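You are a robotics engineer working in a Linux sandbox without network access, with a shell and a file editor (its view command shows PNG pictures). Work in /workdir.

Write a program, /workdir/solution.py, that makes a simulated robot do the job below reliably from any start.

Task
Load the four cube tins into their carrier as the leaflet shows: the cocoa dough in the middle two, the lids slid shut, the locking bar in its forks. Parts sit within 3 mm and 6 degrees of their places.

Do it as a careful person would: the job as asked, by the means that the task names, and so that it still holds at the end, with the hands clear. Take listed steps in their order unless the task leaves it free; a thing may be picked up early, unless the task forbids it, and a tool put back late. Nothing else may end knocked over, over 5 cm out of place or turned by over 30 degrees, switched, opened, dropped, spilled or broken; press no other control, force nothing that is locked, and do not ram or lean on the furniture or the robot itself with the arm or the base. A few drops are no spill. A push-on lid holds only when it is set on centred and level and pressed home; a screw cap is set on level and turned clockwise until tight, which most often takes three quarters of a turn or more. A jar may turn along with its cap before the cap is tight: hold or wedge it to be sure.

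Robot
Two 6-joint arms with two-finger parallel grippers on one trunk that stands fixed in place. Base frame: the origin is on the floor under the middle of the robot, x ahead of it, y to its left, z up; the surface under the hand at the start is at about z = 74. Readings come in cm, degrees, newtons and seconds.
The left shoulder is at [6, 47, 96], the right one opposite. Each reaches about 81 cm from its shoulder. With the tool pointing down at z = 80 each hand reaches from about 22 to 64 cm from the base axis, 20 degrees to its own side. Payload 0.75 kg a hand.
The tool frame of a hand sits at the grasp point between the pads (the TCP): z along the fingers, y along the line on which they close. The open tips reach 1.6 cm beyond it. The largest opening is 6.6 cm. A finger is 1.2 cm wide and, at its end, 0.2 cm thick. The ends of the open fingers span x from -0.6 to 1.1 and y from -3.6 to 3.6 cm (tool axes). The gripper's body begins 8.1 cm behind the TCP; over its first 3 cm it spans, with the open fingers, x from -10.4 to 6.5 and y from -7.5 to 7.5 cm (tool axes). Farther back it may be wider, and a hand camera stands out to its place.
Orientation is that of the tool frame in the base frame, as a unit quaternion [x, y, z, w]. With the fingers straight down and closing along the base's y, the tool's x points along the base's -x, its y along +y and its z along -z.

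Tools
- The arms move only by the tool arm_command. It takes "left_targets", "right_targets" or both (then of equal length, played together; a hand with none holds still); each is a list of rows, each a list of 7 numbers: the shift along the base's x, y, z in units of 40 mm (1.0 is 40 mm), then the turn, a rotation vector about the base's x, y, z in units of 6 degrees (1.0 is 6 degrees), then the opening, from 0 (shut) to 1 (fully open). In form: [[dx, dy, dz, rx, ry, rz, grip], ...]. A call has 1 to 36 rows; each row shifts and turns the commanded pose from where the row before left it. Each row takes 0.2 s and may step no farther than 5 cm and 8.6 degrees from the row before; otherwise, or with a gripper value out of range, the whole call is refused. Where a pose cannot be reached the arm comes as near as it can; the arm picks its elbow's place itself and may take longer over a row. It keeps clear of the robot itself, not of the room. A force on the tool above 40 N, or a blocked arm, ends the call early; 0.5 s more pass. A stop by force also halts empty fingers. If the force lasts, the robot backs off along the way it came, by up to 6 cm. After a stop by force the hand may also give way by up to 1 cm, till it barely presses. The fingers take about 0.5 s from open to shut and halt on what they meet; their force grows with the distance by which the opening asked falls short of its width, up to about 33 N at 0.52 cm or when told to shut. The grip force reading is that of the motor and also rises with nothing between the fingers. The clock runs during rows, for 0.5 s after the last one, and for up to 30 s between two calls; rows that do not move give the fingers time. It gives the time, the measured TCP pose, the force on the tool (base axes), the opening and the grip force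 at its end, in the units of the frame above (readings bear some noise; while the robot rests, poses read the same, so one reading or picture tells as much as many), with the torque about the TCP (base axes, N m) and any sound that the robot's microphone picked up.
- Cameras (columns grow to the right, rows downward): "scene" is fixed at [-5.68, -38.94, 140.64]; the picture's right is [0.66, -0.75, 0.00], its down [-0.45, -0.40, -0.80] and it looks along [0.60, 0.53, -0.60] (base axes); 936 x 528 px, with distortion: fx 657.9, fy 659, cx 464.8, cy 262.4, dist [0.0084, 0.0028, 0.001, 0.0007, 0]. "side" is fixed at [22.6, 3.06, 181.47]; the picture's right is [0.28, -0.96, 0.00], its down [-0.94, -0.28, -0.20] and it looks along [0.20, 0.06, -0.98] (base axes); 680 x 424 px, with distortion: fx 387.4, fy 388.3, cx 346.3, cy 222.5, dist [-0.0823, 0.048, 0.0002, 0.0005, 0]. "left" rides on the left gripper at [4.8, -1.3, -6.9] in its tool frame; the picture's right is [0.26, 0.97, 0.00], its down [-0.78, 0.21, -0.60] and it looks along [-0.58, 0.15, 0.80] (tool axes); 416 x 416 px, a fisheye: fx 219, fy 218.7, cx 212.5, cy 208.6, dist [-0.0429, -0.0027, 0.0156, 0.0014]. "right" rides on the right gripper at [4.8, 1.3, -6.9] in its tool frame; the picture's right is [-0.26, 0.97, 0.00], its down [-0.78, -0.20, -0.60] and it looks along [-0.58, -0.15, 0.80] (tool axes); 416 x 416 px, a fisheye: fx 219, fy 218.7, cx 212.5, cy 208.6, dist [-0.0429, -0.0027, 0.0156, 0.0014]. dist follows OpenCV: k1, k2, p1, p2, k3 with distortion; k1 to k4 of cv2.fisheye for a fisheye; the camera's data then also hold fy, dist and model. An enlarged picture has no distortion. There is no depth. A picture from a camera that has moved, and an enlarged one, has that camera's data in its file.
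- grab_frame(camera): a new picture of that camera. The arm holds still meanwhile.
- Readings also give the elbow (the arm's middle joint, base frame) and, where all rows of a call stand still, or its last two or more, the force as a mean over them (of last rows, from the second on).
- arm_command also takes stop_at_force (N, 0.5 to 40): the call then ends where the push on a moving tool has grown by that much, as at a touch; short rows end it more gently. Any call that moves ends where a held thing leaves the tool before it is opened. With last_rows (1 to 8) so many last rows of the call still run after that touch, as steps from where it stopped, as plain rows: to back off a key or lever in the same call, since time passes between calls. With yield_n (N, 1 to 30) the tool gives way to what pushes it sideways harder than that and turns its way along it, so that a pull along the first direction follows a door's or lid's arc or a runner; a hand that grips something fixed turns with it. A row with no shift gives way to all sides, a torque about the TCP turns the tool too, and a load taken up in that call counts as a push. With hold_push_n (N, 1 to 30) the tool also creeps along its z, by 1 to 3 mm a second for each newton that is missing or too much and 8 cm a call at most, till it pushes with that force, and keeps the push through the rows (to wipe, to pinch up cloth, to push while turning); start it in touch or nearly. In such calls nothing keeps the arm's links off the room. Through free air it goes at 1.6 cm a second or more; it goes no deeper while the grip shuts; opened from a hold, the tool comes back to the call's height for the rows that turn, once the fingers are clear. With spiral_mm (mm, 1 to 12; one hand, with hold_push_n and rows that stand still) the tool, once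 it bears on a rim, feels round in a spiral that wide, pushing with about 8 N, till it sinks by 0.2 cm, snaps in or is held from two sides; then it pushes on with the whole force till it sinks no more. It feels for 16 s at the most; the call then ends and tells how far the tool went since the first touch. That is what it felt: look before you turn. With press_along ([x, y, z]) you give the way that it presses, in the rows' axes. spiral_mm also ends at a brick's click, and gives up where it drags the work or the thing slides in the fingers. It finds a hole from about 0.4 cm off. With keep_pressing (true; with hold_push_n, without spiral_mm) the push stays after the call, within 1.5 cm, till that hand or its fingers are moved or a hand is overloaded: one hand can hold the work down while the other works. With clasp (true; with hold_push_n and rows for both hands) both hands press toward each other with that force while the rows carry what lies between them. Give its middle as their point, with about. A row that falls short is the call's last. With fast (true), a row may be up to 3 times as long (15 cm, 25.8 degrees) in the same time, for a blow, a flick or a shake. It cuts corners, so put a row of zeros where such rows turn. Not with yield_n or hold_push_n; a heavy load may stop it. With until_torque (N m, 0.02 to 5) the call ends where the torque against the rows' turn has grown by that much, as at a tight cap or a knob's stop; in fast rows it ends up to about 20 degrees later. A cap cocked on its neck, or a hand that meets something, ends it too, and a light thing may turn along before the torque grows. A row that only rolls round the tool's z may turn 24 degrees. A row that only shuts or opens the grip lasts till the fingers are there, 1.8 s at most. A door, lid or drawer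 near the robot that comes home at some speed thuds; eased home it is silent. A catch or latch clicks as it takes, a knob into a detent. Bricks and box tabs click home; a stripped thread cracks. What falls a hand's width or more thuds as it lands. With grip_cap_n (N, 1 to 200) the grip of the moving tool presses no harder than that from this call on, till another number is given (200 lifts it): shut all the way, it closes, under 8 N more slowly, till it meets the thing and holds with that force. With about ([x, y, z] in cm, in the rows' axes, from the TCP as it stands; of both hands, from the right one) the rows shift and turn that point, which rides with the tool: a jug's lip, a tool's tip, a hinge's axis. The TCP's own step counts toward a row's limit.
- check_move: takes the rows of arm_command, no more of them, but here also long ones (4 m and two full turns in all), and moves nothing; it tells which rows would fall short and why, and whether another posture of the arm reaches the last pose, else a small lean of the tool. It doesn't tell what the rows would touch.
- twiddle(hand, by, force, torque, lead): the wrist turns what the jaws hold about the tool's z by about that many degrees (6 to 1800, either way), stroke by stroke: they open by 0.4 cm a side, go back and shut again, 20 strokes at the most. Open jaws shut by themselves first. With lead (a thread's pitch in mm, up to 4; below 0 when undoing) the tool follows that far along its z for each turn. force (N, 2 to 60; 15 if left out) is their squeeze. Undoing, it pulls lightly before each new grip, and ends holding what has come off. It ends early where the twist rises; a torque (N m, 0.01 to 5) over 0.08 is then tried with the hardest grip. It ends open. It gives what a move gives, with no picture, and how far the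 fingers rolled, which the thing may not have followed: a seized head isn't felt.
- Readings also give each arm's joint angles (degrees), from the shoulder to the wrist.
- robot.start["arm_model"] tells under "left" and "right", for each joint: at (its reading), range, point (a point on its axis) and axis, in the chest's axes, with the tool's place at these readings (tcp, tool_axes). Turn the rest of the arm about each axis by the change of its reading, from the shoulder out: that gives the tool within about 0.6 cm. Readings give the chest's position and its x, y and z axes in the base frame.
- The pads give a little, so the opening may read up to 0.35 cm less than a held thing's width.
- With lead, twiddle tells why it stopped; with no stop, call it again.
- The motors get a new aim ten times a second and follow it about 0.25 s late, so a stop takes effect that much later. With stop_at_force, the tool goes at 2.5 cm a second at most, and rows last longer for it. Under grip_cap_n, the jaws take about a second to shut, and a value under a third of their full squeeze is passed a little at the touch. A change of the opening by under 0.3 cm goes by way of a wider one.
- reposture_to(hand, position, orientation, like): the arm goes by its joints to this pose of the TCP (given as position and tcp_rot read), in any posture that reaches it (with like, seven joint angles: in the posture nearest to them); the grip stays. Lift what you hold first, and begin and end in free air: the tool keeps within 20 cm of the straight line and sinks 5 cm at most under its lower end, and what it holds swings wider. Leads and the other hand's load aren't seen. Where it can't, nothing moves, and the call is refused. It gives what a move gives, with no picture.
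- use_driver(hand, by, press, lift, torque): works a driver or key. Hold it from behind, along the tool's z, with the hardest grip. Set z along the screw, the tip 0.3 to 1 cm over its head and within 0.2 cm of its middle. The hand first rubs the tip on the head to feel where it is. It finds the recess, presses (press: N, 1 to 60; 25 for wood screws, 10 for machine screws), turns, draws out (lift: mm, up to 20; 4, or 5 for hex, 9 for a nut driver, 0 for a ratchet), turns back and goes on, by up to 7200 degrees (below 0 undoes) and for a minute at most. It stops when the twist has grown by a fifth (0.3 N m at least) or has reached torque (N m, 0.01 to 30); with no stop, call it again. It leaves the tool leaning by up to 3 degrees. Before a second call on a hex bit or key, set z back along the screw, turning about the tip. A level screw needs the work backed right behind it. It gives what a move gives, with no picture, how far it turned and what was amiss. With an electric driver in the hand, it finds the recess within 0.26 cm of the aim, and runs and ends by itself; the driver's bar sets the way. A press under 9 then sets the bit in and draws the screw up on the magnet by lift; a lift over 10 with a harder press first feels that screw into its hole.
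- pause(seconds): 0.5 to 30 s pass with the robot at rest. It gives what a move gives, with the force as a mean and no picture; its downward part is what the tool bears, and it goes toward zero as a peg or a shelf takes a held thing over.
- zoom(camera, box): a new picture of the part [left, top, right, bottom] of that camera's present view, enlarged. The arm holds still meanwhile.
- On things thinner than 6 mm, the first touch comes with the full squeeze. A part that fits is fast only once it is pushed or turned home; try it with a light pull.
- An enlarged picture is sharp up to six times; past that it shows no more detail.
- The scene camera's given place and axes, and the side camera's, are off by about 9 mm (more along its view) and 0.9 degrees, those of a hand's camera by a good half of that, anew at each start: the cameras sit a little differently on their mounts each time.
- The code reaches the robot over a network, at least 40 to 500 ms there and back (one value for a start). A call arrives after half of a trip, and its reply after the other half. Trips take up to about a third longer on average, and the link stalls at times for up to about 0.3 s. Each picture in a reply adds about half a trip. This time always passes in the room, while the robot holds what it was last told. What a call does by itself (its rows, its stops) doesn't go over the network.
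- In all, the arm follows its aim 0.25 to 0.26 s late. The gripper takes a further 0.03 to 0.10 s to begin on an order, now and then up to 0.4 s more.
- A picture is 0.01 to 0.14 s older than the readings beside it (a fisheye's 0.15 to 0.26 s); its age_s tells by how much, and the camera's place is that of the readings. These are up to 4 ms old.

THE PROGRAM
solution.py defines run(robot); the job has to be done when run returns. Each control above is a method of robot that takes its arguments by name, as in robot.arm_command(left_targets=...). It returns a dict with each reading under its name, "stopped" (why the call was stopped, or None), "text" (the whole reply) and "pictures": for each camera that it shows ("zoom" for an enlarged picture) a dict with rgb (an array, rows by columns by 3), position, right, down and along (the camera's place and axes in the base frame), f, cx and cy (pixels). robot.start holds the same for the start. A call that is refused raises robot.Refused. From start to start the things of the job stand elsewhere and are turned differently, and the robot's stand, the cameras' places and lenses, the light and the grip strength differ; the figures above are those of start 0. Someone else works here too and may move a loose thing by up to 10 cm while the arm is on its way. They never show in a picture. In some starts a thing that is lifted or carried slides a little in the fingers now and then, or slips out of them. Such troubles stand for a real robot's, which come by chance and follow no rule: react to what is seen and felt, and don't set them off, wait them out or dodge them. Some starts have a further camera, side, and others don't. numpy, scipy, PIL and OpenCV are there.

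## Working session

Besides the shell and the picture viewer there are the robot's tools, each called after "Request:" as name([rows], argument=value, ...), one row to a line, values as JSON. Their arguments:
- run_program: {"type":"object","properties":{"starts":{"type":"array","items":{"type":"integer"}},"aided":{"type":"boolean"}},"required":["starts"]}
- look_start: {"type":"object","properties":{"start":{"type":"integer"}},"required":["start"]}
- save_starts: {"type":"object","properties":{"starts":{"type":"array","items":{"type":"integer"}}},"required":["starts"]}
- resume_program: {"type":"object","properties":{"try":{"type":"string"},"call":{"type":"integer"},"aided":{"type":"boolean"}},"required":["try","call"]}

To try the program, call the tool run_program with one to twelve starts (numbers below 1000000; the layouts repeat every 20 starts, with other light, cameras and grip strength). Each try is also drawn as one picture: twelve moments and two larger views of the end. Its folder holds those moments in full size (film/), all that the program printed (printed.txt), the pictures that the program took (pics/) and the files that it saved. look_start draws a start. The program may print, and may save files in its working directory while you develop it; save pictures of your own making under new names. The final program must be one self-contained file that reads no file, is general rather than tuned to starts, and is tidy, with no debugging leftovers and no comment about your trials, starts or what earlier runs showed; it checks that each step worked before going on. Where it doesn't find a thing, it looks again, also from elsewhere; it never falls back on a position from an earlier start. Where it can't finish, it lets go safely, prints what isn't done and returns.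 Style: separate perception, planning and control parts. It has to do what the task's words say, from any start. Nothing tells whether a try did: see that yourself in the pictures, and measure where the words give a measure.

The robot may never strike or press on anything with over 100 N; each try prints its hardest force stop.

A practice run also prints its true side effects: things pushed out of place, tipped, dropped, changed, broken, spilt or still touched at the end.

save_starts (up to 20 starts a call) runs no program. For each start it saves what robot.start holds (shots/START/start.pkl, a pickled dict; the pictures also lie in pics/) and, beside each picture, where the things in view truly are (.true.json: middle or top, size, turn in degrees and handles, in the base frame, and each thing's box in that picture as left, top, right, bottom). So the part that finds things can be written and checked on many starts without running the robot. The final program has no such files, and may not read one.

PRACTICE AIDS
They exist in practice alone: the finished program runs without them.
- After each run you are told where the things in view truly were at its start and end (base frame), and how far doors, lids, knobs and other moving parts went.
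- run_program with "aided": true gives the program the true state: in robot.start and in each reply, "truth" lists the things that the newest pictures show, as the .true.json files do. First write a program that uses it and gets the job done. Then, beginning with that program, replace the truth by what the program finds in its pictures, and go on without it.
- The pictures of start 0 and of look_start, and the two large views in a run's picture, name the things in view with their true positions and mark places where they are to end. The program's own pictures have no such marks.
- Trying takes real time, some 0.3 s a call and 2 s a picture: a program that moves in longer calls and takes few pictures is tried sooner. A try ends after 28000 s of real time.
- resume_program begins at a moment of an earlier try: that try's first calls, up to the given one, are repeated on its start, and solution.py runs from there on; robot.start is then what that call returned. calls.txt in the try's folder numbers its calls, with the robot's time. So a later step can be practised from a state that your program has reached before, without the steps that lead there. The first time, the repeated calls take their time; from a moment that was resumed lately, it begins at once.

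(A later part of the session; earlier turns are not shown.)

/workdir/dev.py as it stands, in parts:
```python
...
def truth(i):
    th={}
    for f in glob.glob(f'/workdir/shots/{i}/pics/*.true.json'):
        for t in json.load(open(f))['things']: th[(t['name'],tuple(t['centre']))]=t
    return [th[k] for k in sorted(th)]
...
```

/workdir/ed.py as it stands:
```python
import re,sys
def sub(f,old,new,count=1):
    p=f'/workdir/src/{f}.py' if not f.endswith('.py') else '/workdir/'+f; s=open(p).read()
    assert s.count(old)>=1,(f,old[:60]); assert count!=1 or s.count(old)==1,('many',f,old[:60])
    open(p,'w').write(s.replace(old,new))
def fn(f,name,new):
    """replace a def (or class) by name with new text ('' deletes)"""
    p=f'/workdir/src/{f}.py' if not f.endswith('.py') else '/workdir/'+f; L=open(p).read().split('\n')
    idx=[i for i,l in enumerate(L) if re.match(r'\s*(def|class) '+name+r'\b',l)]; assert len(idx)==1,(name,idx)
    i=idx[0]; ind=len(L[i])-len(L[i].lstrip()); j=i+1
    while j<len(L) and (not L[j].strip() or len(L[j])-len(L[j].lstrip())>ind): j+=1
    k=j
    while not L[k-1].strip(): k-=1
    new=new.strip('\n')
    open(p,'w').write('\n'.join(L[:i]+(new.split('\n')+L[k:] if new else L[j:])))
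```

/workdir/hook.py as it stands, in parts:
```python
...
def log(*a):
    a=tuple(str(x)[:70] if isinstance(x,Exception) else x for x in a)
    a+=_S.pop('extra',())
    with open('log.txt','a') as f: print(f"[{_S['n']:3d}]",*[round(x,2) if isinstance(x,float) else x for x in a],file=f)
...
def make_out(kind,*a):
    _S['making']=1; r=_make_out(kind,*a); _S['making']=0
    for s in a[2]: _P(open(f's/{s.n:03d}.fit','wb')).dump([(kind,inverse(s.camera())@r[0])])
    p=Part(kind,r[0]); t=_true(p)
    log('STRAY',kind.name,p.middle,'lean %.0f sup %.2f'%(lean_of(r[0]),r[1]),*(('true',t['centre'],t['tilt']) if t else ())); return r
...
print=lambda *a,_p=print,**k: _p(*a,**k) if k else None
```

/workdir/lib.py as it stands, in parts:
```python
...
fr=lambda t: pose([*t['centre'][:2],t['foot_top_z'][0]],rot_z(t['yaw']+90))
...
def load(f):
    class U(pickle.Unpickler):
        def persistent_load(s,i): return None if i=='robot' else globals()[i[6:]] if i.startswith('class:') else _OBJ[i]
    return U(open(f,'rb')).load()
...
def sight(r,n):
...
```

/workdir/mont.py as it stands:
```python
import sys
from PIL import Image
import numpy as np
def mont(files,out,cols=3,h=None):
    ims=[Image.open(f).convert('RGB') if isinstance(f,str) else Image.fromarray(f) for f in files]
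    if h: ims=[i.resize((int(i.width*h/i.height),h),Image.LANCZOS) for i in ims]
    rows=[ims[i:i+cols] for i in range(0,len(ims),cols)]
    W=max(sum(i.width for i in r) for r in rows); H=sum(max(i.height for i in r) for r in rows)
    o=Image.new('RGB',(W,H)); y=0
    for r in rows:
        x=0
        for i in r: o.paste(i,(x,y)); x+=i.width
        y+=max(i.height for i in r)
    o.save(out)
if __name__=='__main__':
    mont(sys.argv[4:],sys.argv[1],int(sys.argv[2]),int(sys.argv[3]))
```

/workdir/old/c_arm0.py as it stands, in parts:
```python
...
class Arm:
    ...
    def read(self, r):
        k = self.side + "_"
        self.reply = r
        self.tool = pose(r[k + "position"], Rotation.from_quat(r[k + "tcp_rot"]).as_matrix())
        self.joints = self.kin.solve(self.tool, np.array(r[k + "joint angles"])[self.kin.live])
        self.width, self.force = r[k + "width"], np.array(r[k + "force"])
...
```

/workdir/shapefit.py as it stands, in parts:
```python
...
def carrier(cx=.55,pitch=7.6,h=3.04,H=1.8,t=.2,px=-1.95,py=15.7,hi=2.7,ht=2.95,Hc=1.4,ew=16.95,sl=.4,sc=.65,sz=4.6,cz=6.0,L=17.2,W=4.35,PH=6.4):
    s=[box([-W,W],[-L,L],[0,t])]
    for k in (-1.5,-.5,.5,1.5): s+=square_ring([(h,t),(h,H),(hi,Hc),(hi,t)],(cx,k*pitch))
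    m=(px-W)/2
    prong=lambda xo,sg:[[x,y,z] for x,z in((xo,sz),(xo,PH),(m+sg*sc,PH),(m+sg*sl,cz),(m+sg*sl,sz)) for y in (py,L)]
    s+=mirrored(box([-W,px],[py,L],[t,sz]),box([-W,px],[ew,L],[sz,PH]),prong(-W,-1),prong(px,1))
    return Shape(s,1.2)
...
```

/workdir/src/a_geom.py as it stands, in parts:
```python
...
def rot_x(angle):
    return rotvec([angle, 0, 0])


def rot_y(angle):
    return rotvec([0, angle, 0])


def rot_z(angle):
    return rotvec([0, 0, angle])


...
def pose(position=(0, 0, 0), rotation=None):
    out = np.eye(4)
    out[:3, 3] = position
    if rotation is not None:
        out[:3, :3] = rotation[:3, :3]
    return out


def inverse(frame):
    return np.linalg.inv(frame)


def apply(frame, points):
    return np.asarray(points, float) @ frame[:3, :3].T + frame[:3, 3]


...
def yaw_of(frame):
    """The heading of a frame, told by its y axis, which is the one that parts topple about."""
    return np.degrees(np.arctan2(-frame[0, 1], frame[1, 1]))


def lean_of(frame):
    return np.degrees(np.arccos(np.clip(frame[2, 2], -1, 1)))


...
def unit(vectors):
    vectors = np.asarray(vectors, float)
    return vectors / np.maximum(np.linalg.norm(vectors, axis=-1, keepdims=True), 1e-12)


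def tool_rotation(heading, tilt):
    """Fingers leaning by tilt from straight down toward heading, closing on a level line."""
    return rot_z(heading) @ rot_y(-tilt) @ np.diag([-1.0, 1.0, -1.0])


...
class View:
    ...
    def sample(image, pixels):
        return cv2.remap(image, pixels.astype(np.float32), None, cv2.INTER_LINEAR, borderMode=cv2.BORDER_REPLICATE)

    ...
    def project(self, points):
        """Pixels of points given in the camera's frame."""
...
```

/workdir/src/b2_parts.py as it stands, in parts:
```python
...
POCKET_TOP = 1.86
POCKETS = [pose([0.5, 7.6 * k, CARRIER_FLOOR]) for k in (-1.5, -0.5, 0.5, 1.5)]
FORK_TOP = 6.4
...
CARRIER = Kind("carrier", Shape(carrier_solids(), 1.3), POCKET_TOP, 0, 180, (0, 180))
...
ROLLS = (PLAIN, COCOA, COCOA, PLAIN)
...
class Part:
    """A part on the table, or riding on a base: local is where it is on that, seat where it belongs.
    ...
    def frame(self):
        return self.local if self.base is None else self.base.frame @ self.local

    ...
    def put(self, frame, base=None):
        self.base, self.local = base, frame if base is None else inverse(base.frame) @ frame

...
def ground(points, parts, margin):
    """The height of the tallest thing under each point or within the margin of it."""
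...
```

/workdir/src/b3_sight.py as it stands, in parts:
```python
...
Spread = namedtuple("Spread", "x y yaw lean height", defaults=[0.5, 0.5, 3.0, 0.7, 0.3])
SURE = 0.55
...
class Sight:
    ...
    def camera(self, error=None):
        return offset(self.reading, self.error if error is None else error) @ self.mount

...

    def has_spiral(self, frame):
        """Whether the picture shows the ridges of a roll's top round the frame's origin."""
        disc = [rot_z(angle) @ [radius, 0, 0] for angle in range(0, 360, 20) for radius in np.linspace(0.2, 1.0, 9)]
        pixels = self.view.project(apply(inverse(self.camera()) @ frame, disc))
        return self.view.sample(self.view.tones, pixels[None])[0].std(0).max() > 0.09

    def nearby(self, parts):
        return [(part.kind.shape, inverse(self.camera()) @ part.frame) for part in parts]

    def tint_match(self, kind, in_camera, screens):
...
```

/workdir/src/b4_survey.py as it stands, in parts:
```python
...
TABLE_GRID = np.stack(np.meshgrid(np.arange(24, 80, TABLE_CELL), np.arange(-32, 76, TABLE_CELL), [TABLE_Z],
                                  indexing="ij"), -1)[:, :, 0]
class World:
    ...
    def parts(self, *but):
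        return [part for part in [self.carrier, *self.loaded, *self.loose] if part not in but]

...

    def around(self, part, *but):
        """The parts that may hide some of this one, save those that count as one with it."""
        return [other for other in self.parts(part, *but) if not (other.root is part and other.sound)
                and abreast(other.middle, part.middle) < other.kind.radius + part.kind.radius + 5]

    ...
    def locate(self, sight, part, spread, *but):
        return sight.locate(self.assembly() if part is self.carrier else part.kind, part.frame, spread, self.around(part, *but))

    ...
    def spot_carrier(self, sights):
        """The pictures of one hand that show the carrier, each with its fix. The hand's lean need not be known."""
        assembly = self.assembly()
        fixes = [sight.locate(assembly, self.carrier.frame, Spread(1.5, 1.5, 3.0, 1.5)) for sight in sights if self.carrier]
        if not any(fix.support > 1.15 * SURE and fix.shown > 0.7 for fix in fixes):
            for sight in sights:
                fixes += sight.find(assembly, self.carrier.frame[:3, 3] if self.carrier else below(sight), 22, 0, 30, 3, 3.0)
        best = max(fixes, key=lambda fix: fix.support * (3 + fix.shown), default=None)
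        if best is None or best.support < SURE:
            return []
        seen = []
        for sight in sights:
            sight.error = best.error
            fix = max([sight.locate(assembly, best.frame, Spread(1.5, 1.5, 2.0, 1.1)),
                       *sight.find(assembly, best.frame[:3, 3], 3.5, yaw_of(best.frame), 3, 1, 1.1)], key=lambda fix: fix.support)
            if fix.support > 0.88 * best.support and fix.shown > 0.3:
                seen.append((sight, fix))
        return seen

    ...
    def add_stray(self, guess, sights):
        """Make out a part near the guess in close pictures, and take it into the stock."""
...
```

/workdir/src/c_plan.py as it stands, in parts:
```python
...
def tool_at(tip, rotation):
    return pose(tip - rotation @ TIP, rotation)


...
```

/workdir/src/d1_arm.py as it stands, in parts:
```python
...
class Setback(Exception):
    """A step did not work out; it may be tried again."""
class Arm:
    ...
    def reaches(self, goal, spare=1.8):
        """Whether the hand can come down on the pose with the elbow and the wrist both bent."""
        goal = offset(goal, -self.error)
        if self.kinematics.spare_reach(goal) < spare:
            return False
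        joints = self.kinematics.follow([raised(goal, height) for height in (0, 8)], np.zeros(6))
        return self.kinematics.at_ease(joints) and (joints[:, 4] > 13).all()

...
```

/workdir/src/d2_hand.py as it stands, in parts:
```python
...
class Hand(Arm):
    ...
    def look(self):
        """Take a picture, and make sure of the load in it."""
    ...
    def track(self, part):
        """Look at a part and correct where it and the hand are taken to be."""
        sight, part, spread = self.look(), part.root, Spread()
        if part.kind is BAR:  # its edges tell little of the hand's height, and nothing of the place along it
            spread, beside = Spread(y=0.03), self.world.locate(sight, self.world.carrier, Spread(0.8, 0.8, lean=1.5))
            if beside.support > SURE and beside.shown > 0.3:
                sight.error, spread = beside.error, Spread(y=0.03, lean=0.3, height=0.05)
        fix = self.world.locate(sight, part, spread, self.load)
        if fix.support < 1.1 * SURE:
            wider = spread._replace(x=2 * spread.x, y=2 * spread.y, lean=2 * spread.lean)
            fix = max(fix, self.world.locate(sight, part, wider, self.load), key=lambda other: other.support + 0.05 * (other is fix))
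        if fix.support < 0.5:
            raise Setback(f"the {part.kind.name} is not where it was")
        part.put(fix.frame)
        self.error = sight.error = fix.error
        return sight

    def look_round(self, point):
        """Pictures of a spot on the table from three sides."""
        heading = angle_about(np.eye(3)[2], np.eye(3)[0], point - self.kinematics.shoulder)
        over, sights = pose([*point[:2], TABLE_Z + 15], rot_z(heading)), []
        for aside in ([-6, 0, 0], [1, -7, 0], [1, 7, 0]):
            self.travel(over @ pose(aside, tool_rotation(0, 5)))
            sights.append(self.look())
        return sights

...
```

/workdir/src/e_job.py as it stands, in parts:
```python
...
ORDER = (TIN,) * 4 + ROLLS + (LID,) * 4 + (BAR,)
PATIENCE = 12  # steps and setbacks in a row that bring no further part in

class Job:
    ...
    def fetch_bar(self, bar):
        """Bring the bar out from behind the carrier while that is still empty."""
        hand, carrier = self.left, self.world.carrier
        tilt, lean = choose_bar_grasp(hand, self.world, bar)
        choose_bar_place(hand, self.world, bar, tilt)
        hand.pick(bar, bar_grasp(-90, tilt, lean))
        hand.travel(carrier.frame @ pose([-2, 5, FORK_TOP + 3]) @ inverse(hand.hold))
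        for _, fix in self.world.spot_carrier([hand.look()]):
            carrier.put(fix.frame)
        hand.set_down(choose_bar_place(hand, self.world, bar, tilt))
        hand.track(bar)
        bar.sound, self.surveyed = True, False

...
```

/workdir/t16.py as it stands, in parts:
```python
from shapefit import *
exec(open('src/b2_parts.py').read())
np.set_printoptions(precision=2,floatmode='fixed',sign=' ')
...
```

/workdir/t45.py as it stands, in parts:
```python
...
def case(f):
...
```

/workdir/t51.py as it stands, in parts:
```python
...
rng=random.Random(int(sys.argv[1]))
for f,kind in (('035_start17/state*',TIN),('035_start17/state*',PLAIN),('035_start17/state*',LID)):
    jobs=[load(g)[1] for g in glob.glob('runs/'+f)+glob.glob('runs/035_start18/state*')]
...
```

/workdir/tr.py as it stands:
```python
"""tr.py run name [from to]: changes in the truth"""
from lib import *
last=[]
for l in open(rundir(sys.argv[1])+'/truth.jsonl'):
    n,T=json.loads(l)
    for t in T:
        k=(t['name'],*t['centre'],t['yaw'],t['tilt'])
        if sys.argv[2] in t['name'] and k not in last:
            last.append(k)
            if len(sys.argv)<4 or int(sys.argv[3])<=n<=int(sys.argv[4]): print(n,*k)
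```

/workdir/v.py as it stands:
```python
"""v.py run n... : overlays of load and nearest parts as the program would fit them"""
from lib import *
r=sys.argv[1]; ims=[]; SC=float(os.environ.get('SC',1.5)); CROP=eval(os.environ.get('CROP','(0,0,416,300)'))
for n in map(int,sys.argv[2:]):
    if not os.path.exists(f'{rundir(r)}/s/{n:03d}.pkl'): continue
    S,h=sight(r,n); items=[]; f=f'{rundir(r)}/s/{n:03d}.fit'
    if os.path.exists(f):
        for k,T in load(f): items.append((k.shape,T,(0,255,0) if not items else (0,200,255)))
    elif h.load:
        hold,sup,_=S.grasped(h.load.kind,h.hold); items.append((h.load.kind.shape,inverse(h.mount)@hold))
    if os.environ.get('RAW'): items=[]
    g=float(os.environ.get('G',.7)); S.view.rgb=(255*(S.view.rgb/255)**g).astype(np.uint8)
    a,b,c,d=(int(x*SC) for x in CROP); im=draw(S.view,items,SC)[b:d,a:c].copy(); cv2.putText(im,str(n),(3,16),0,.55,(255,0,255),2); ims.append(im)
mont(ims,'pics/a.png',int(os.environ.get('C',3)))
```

View /workdir/pics/a.png

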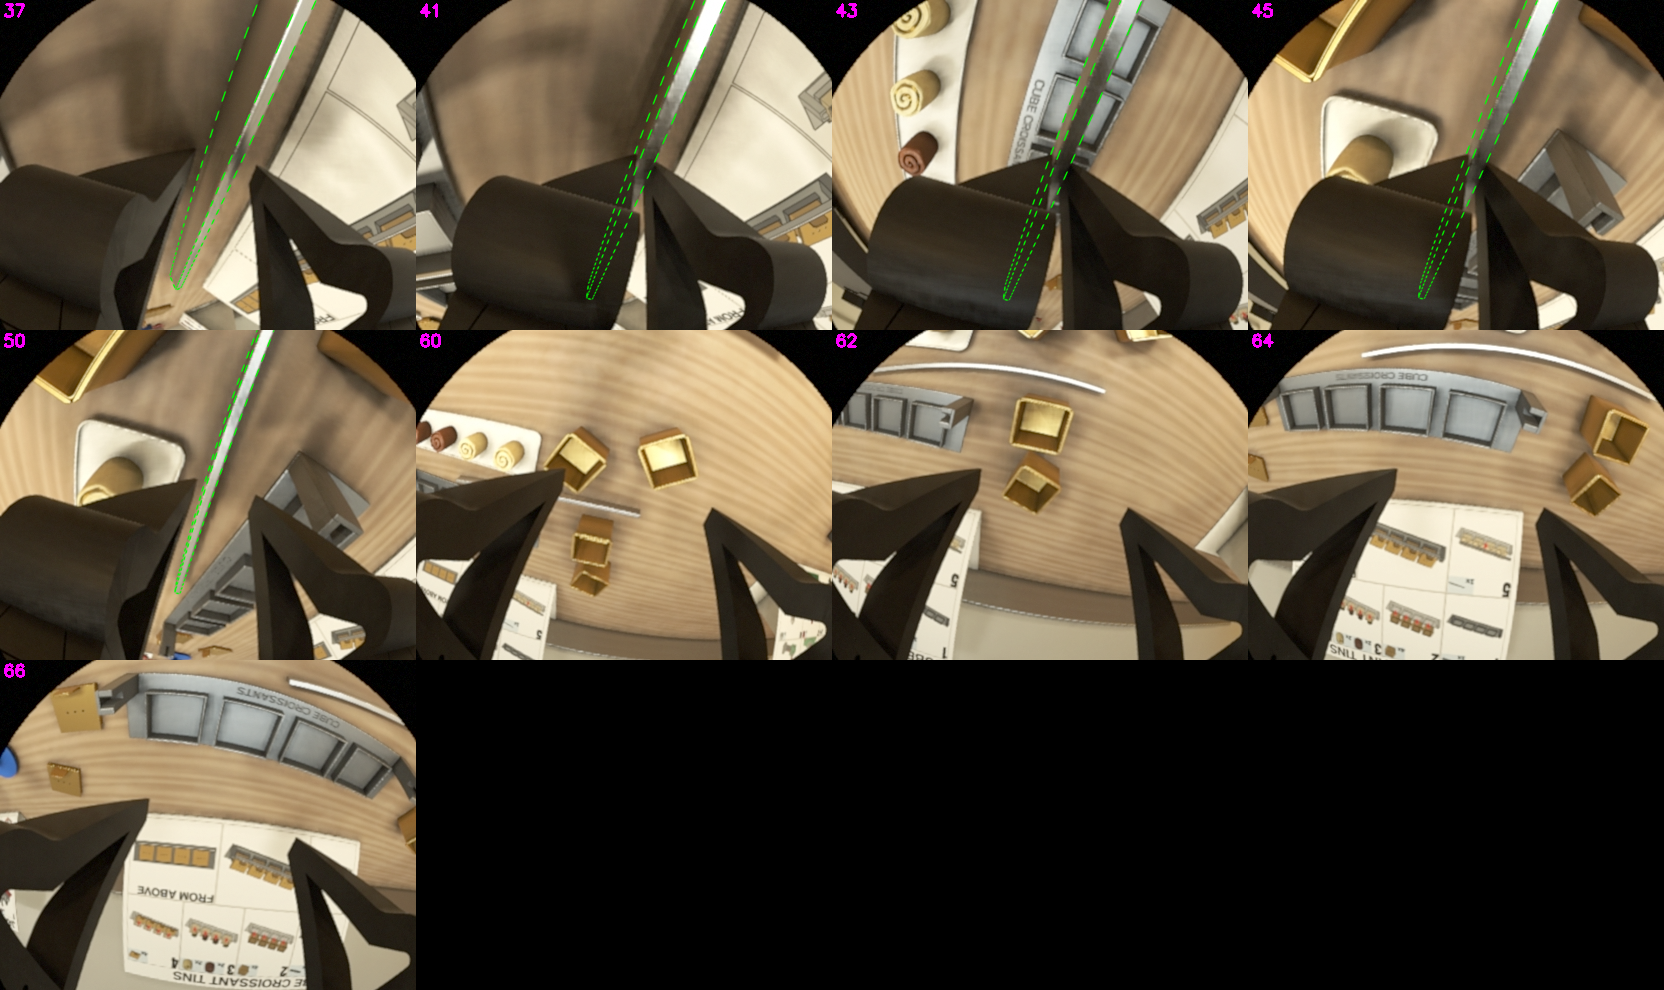

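```bash
cd /workdir && cat > t52.py <<'E'
from lib import *
r='038_start22'
for n in (24,50,95): W=load(f'runs/{r}/state{n}.pkl')[1].world; print(n,W.carrier.frame[:2,3])
T=pose([57.6,17.1,74],rot_z(-8))
for n in (43,60,62,64,66,68,71,73):
    S,h=sight(r,n)
    print(n,[('%.2f %.2f'%(f.support,f.shown)) for k in (-1,0,1) for f in [S.locate(CARRIER,T@pose([0,7.6*k,0]),Spread(1.5,1.5,3,1.5))]])
E
export OMP_NUM_THREADS=1 OPENBLAS_NUM_THREADS=1; python3 t52.py
```

```text
24 [ 57.55  17.09]
50 [ 58.71  25.05]
95 [ 58.52  24.55]
43 ['0.51 0.41', '0.63 0.46', '0.64 0.44']
60 ['0.69 0.11', '0.68 0.12', '0.39 0.31']
62 ['0.58 0.37', '0.77 0.57', '0.56 0.76']
64 ['0.66 0.74', '0.76 0.86', '0.58 0.97']
66 ['0.57 0.91', '0.75 0.94', '0.64 0.85']
68 ['0.67 0.64', '0.74 0.71', '0.69 0.71']
71 ['0.48 0.99', '0.68 0.92', '0.55 0.84']
73 ['0.39 0.43', '0.72 0.25', '0.58 0.03']
```

```bash
cd /workdir && python3 - <<'E'
from ed import *
sub('b4_survey','''        fixes = [sight.locate(assembly, self.carrier.frame, Spread(1.5, 1.5, 3.0, 1.5)) for sight in sights if self.carrier]
''','''        guesses = [self.carrier.frame, *self.lookalikes()] if self.carrier else []
        fixes = [sight.locate(assembly, guess, Spread(1.5, 1.5, 3.0, 1.5)) for sight in sights for guess in guesses]
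''')
sub('b4_survey','''    def around(self, part, *but):''','''    def lookalikes(self):
        """The carrier's pose shifted by one pocket either way, where it would look much the same."""
        return [self.carrier.frame @ pose([0, side * POCKET_PITCH, 0]) for side in (1, -1)]

    def has_shifted(self, sight, fix):
        return any(sight.locate(fix.kind, guess, Spread(1.0, 1.0)).support > fix.support + 0.06 for guess in self.lookalikes())

    def around(self, part, *but):''')
sub('b2_parts','POCKETS = [pose([0.5, 7.6 * k,','POCKET_PITCH = 7.6\nPOCKETS = [pose([0.5, POCKET_PITCH * k,')
sub('d2_hand','''        if fix.support < 0.5:
            raise Setback(f"the {part.kind.name} is not''','''        if fix.support < 0.5 or (part.kind is CARRIER and fix.support < 1.1 * SURE and self.world.has_shifted(sight, fix)):
            raise Setback(f"the {part.kind.name} is not''')
sub('e_job','''        for _, fix in self.world.spot_carrier([hand.look()]):
            carrier.put(fix.frame)
''','''        sight = hand.look()
        if self.world.locate(sight, carrier, Spread(1.0, 1.0, 3.0, 1.5), bar).support < SURE:
            for _, fix in self.world.spot_carrier([sight]):
                carrier.put(fix.frame)
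''')
E
SC=2.2 C=3 CROP="(90,20,330,220)" python3 v.py 038_start23 358 360 362 510 512 514; python3 tr.py 038_start23 cocoa 270 600
```

```text
275 frozen cocoa dough roll 44.4 8.9 78.3 49.0 1
282 frozen cocoa dough roll 49.5 19.8 76.4 75.0 81
326 frozen cocoa dough roll 49.7 20.3 78.3 75.0 82
328 frozen cocoa dough roll 48.5 47.7 78.5 95.0 93
342 frozen cocoa dough roll 49.0 47.7 75.8 89.0 90
374 frozen cocoa dough roll 49.2 47.8 77.5 90.0 90
376 frozen cocoa dough roll 56.2 47.9 78.7 -170.0 159
390 frozen cocoa dough roll 56.1 47.3 75.9 -171.0 174
428 frozen cocoa dough roll 56.0 47.3 77.7 -171.0 174
430 frozen cocoa dough roll 61.5 52.8 78.7 172.0 114
444 frozen cocoa dough roll 60.0 52.5 75.7 63.0 91
478 frozen cocoa dough roll 60.1 52.5 77.7 63.0 91
480 frozen cocoa dough roll 54.0 53.0 78.5 91.0 91
494 frozen cocoa dough roll 54.2 53.0 75.7 91.0 91
528 frozen cocoa dough roll 54.1 53.2 77.3 92.0 91
530 frozen cocoa dough roll 54.0 53.0 79.7 63.0 28
```

View /workdir/pics/a.png

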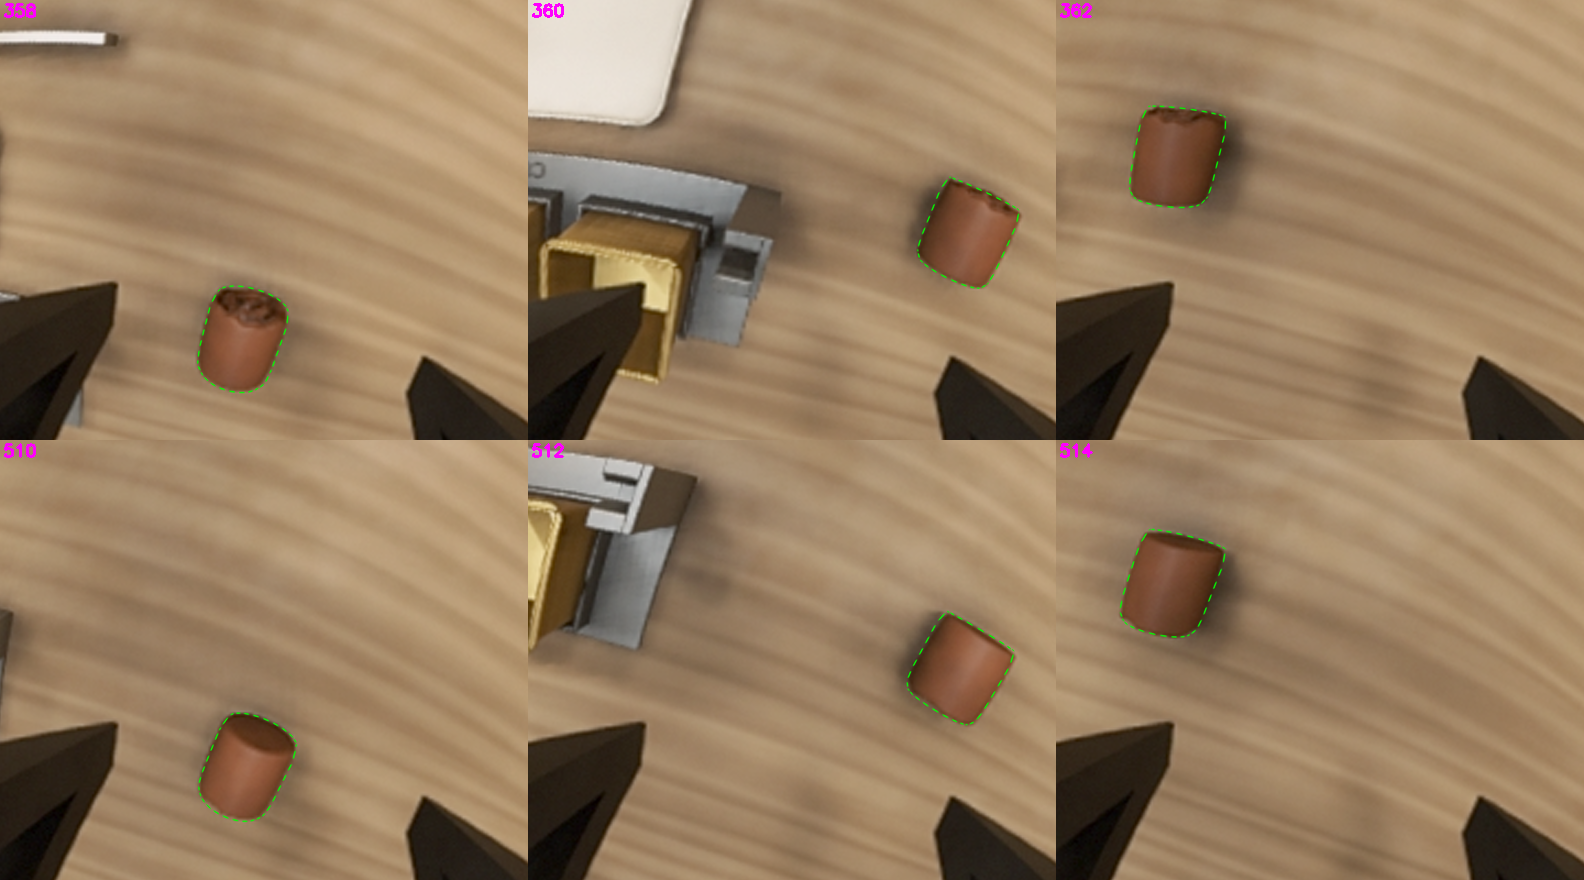

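```bash
cd /workdir && cat t45.py; cat > t53.py <<'E'
from lib import *
def measure(S,frame):
    disc=np.array([rot_z(a)@[r,0,0] for a in range(0,360,20) for r in np.linspace(.2,1.1,10)])
    px=S.view.project(apply(inverse(S.camera())@frame,disc)); t=S.view.sample(S.view.tones,px[None])[0]
    g=np.log(S.view.sample(S.view.rgb.astype(np.float32),px[None])[0].mean(1)+10)
    A=np.c_[disc[:,:2],np.ones(len(disc))]
    res=lambda t:(t-A@np.linalg.lstsq(A,t,rcond=None)[0])
    return '%.3f %.3f %.3f'%(t.std(0).max(),res(t).std(0).max(),np.median(np.abs(res(g))))
for r,ns in (('038_start23',(308,310,312,358,360,362,406,408,410,460,462,464,510,512,514)),('038_start21',(265,267,269))):
    for n in ns:
        S,h=sight(r,n); k,T=load(f'runs/{r}/s/{n}.fit')[0]; F=S.camera()@T
        for e,E in enumerate([F,F@pose([0,0,4],rot_x(180))]):
            c=unit(apply(inverse(E),S.camera()[:3,3])-[0,0,4])[2]
            if c>0: print(r,n,e,'%.2f'%c,measure(S,E@pose([0,0,4])))
E
python3 t53.py; ./lg 038_start21 230 285
```

```text
"""make_out on the drop data"""
from lib import *
from multiprocessing import Pool
def case(f):
    r=f.split('/')[1]; part,t,ns=load(f); SH=[sight(r,n) for n in ns]; W=SH[0][1].world; S=[s for s,h in SH]
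    T={(u['name'],*u['centre']):u for s,h in SH for u in h.truth}
    fixed=[]
    for p in W.loose:
        if p.kind.name=='x':
            u=min(T.values(),key=lambda u:np.hypot(*(u['centre'][:2]-p.frame[:2,3])))
            if u['name'] not in KINDS or u['centre']==t['centre']: continue
            k=KINDS[u['name']]; p=Part(k,pose([*u['centre'][:2],max(74,u['foot_top_z'][0])],rot_z(u['yaw']+90)))
        fixed.append(p)
    W.loose=fixed
    return part,t,S,W
def one(f):
    part,t,S,W=case(f); k=part.kind; t0=time.time(); guess=part.frame
    if k is not BAR: guess=pose(np.array(t['centre'])+[1,-1,0]-k.middle)
    R=[]; import lib; lib.make_out=lambda *a: (R.append(make_out(*a)),R[0])[1]; W.add_stray(Part(k,guess),S); frame,sup=R[0]; c=apply(frame,[0,0,t['size'][2]/2])-t['centre']; dl=lean_of(frame)-t['tilt']
    if k is BAR: dl=min(dl,180-lean_of(frame)-t['tilt'],key=abs)
    bad=np.abs(c).max()>.9 or abs(dl)>7 or sup<.5
    if bad or os.environ.get('V'): print(f[5:-4],k.name,t['tilt'],'%.0f'%dl,c,'%.2f'%sup,round(time.time()-t0),flush=True)
    im=draw(S[0].view,[(k.shape,inverse(S[0].camera())@frame)],1)[:300,50:370].copy(); cv2.putText(im,f[5:-4],(3,290),0,.45,(255,0,255))
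    return bad,im,sup,dl,time.time()-t0
if __name__=='__main__':
    F=sorted(f for p in sys.argv[1:] for f in glob.glob(f'runs/{p}*/drop*.pkl' if '/' not in p else f'runs/{p}.pkl')); R=Pool(2).map(one,F,1)
    print(len(R),'bad',sum(r[0] for r in R),np.percentile([r[2:] for r in R if not r[0]] or [[0]],[0,10,50,90,100],axis=0).T)
    mont([r[1] for r in R if r[0] or os.environ.get('V')][:12] or [R[0][1]],'pics/a.png',6)
038_start23 308 1 0.52 0.082 0.074 0.132
038_start23 310 1 0.42 0.078 0.075 0.132
038_start23 312 1 0.06 0.179 0.068 0.084
038_start23 358 1 0.38 0.084 0.084 0.135
038_start23 360 1 0.04 0.059 0.048 0.100
038_start23 362 1 0.07 0.071 0.035 0.063
038_start23 406 1 0.75 0.032 0.020 0.022
038_start23 408 1 0.85 0.035 0.019 0.017
038_start23 410 1 0.89 0.025 0.015 0.015
038_start23 460 1 0.29 0.036 0.015 0.025
038_start23 464 1 0.23 0.033 0.014 0.024
038_start23 510 1 0.34 0.037 0.011 0.018
038_start23 514 1 0.08 0.074 0.038 0.062
038_start21 265 0 0.07 0.356 0.162 0.181
038_start21 267 0 0.19 0.246 0.193 0.213
038_start21 269 1 0.20 0.042 0.023 0.018
038_start21
[230] l grip .0 -> 3.53
[233] SETBACK injected drop
[233] == start_afresh 5 t 486.2 real 502
[237] r grip 6.6 -> 6.58
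[239] HOLD cocoa roll dtip [.48 -.43 .51] turn [.28 26.25 .10] .06
[239] SETBACK the cocoa roll slipped out of the fingers
[239] == start_afresh 5 t 494.7 real 507
[243] r grip 6.6 -> 6.58
[247] l grip 6.6 -> 6.59
[269] STRAY cocoa roll [47.54 -27.59 76.14] lean 98 sup .04 true [42.7, 4.5, 76.4] 0
[276] STRAY cocoa roll [59.25 12.77 76.25] lean 85 sup .61 true [59.5, 13.0, 76.4] 91
[277] survey missing []
[277] == fit_in 5 t 603.7 real 592
[279] l cocoa roll .66 tip [-.92 -.16 8.56]
[279] CONFIRM cocoa roll None true [.41 -.18 -.70] 91
[279] SETBACK the cocoa roll does not sit right
[279] == start_afresh 5 t 608.0 real 596
[283] r grip 6.6 -> 6.58
```

```bash
cd /workdir && python3 - <<'E'
from ed import *
fn('b3_sight','has_spiral','''
    def has_spiral(self, frame):
        """Whether the picture shows the ridges of a roll's top round the frame's origin."""
        disc = np.array([rot_z(angle) @ [radius, 0, 0] for angle in range(0, 360, 20) for radius in np.linspace(0.2, 1.1, 10)])
        pixels = self.view.project(apply(inverse(self.camera()) @ frame, disc))
        greys = np.log(self.view.sample(self.view.rgb, pixels[None])[0].mean(1) + 10)
        plane = disc + [0, 0, 1]
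        return np.median(np.abs(greys - plane @ np.linalg.lstsq(plane, greys, rcond=None)[0])) > 0.045
''')
sub('e_job','PATIENCE = 12','PATIENCE = 20')
E
cat > t54.py <<'E'
from t45 import *
exec(open('t53.py').read().split('for r,ns')[0].replace('from lib import *',''))
def one(f):
    part,t,S,W=case(f); k=part.kind
    if k not in ROLLS: return
    guess=pose(np.array(t['centre'])+[1,-1,0]-k.middle)
    R=[]; import lib; lib.make_out=lambda *a: (R.append(make_out(*a)),R[0])[1]; W.add_stray(Part(k,guess),S); F,sup=R[0]
    o=[]
    for s in S:
        for e,E in enumerate([F,F@pose([0,0,4],rot_x(180))]):
            o.append((round(unit(apply(inverse(E),s.camera()[:3,3])-[0,0,4])[2],2),e,measure(s,E@pose([0,0,4]))[-5:]))
    print(f[5:-4],k.name[:5],t['tilt'],round(lean_of(F)),*max(o),flush=True)
Pool(2).map(one,sorted(glob.glob('runs/03[34]*/drop*.pkl')),1)
E
export OMP_NUM_THREADS=1 OPENBLAS_NUM_THREADS=1; python3 t54.py
```

```text
033_start1/drop170 cocoa 0 2 0.98 0 0.335
033_start1/drop146 plain 0 1 0.99 0 0.188
033_start1/drop198 cocoa 7 7 1.0 0 0.334
033_start1/drop222 plain 8 9 0.99 0 0.210
033_start12/drop131 plain 15 17 0.92 0 0.201
033_start12/drop153 cocoa 0 2 0.97 0 0.305
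033_start12/drop177 cocoa 105 98 0.28 1 0.017
033_start12/drop201 plain 91 92 0.19 1 0.037
033_start15/drop148 plain 0 1 0.99 0 0.233
033_start15/drop172 cocoa 7 6 0.99 0 0.318
033_start15/drop194 cocoa 0 2 0.96 0 0.311
033_start15/drop216 plain 7 8 1.0 0 0.250
033_start16/drop139 plain 0 4 0.99 0 0.219
033_start16/drop161 cocoa 0 1 0.92 0 0.272
033_start16/drop185 cocoa 99 93 0.16 0 0.081
033_start16/drop209 plain 7 7 1.0 0 0.182
033_start2/drop137 plain 0 2 0.99 0 0.158
033_start2/drop159 cocoa 83 100 0.18 0 0.061
033_start2/drop181 cocoa 83 80 0.15 1 0.033
033_start2/drop207 plain 0 2 0.99 0 0.182
033_start9/drop134 plain 14 16 0.94 0 0.212
033_start9/drop156 cocoa 0 14 0.99 0 0.346
033_start9/drop180 cocoa 90 86 0.34 1 0.018
033_start9/drop202 plain 0 4 0.91 0 0.248
```

```bash
cd /workdir && python3 - <<'E'
from ed import *
sub('d2_hand','([-6, 0, 0], [1, -7, 0], [1, 7, 0])','([-7, 0, 0], [1, -11, 0], [1, 11, 0])')
E
cat > t55.py <<'E'
from lib import *
job=load('runs/038_start22/state24.pkl')[1]; h=job.left; K=h.kinematics; print(K.lengths,K.shoulder,K.wrist_in_tool,K.limits.T)
for s in range(20):
    T=truth(s) if 'truth' in globals() else None
    bar=[t for t in T if t['name']=='locking bar'][0]; car=[t for t in T if t['name']=='tin carrier'][0]; F=fr(bar); out=[]
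    for lean in (0,8,13,18,25):
        ok=[y for y in range(0,16) if any(h.reaches(F@tool_at(np.array([0,y,.1]),rot_y(-lean)@tool_rotation(-90,t))) for t in range(15,46,5))]
        out.append(ok[0] if ok else None)
    print(s,F[:2,3],round(yaw_of(F)),round(F[0,3]-car['centre'][0],1),out)
E
grep -n "^def " dev.py; python3 t55.py
```

```text
4:def loadpic(f):
7:def start(i): return pickle.load(open(f'/workdir/shots/{i}/start.pkl','rb'))
8:def truth(i):
14:def draw(view,items,scale=2,img=None):
26:def plot(series,out,w=1500,h=260):
[ 30.59  30.00] [  5.99  47.00  96.00] [ -0.01  -0.00 -19.97] [[-175.00 -104.00    2.00 -175.00 -105.00 -175.00]
 [ 175.00   70.00  178.00  175.00  126.00  175.00]]
0 [ 68.60  20.30] 2 8.0 [None, None, 8, 2, 0]
1 [ 69.10  15.20] 5 10.4 [None, None, 10, 6, 2]
2 [ 71.00  22.90] -5 13.4 [None, None, None, None, 6]
3 [ 68.30  19.80] 3 8.2 [None, 15, 6, 1, 0]
4 [ 69.80  24.30] 2 7.2 [None, None, 14, 3, 0]
5 [ 67.80  12.00] 0 8.6 [None, None, 15, 9, 4]
6 [ 69.50  14.40] 3 8.4 [None, None, None, 10, 4]
7 [ 70.50  17.00] 0 8.3 [None, None, None, None, 7]
8 [ 69.30  13.20] 1 7.2 [None, None, None, 12, 6]
9 [ 67.40  18.60] -3 10.6 [None, None, 13, 3, 0]
10 [ 70.30  15.20] 0 10.0 [None, None, None, None, 8]
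11 [ 67.40  12.60] -2 10.8 [None, None, None, 9, 3]
12 [ 70.00  22.90] 1 10.4 [None, None, None, 6, 0]
13 [ 70.10  17.50] 3 8.1 [None, None, None, 9, 3]
14 [ 70.40  22.50] 0 7.8 [None, None, None, 11, 1]
15 [ 67.10  12.60] 6 10.8 [None, 9, 6, 3, 0]
16 [ 64.30   9.50] 2 7.6 [None, 8, 4, 1, 0]
17 [ 71.30  26.20] 1 10.2 [None, None, None, 15, 0]
18 [ 67.20  12.50] 2 10.8 [None, 15, 9, 5, 1]
19 [ 69.70  14.40] -4 8.6 [None, None, None, None, 10]
```

```bash
cd /workdir && cat > t56.py <<'E'
from lib import *
ims=[]
for r in ('035_start17','038_start13','038_start20','038_start24','038_start25','038_start26'):
    n=[int(l[1:l.index(']')]) for l in open(f'runs/{r}/log.txt') if '== lock' in l][-1]; print(r,n)
    W=load(f'runs/{r}/state{n}.pkl')[1].world
    g=ground(TABLE_GRID.reshape(-1,3),W.parts(),0.1).reshape(W.room.shape)>74
    im=np.dstack([np.clip(W.room*50+40*(W.room>0),0,255)]*3).astype(np.uint8); im[g]=(255,0,0); im[:,64]=(0,0,255)
    ims.append(cv2.resize(im[::-1,::-1],None,fx=2,fy=2))
mont(ims,'pics/a.png',3)
E
python3 t56.py
```

```text
035_start17 523
038_start13 784
038_start20 668
038_start24 564
038_start25 668
038_start26 656
```

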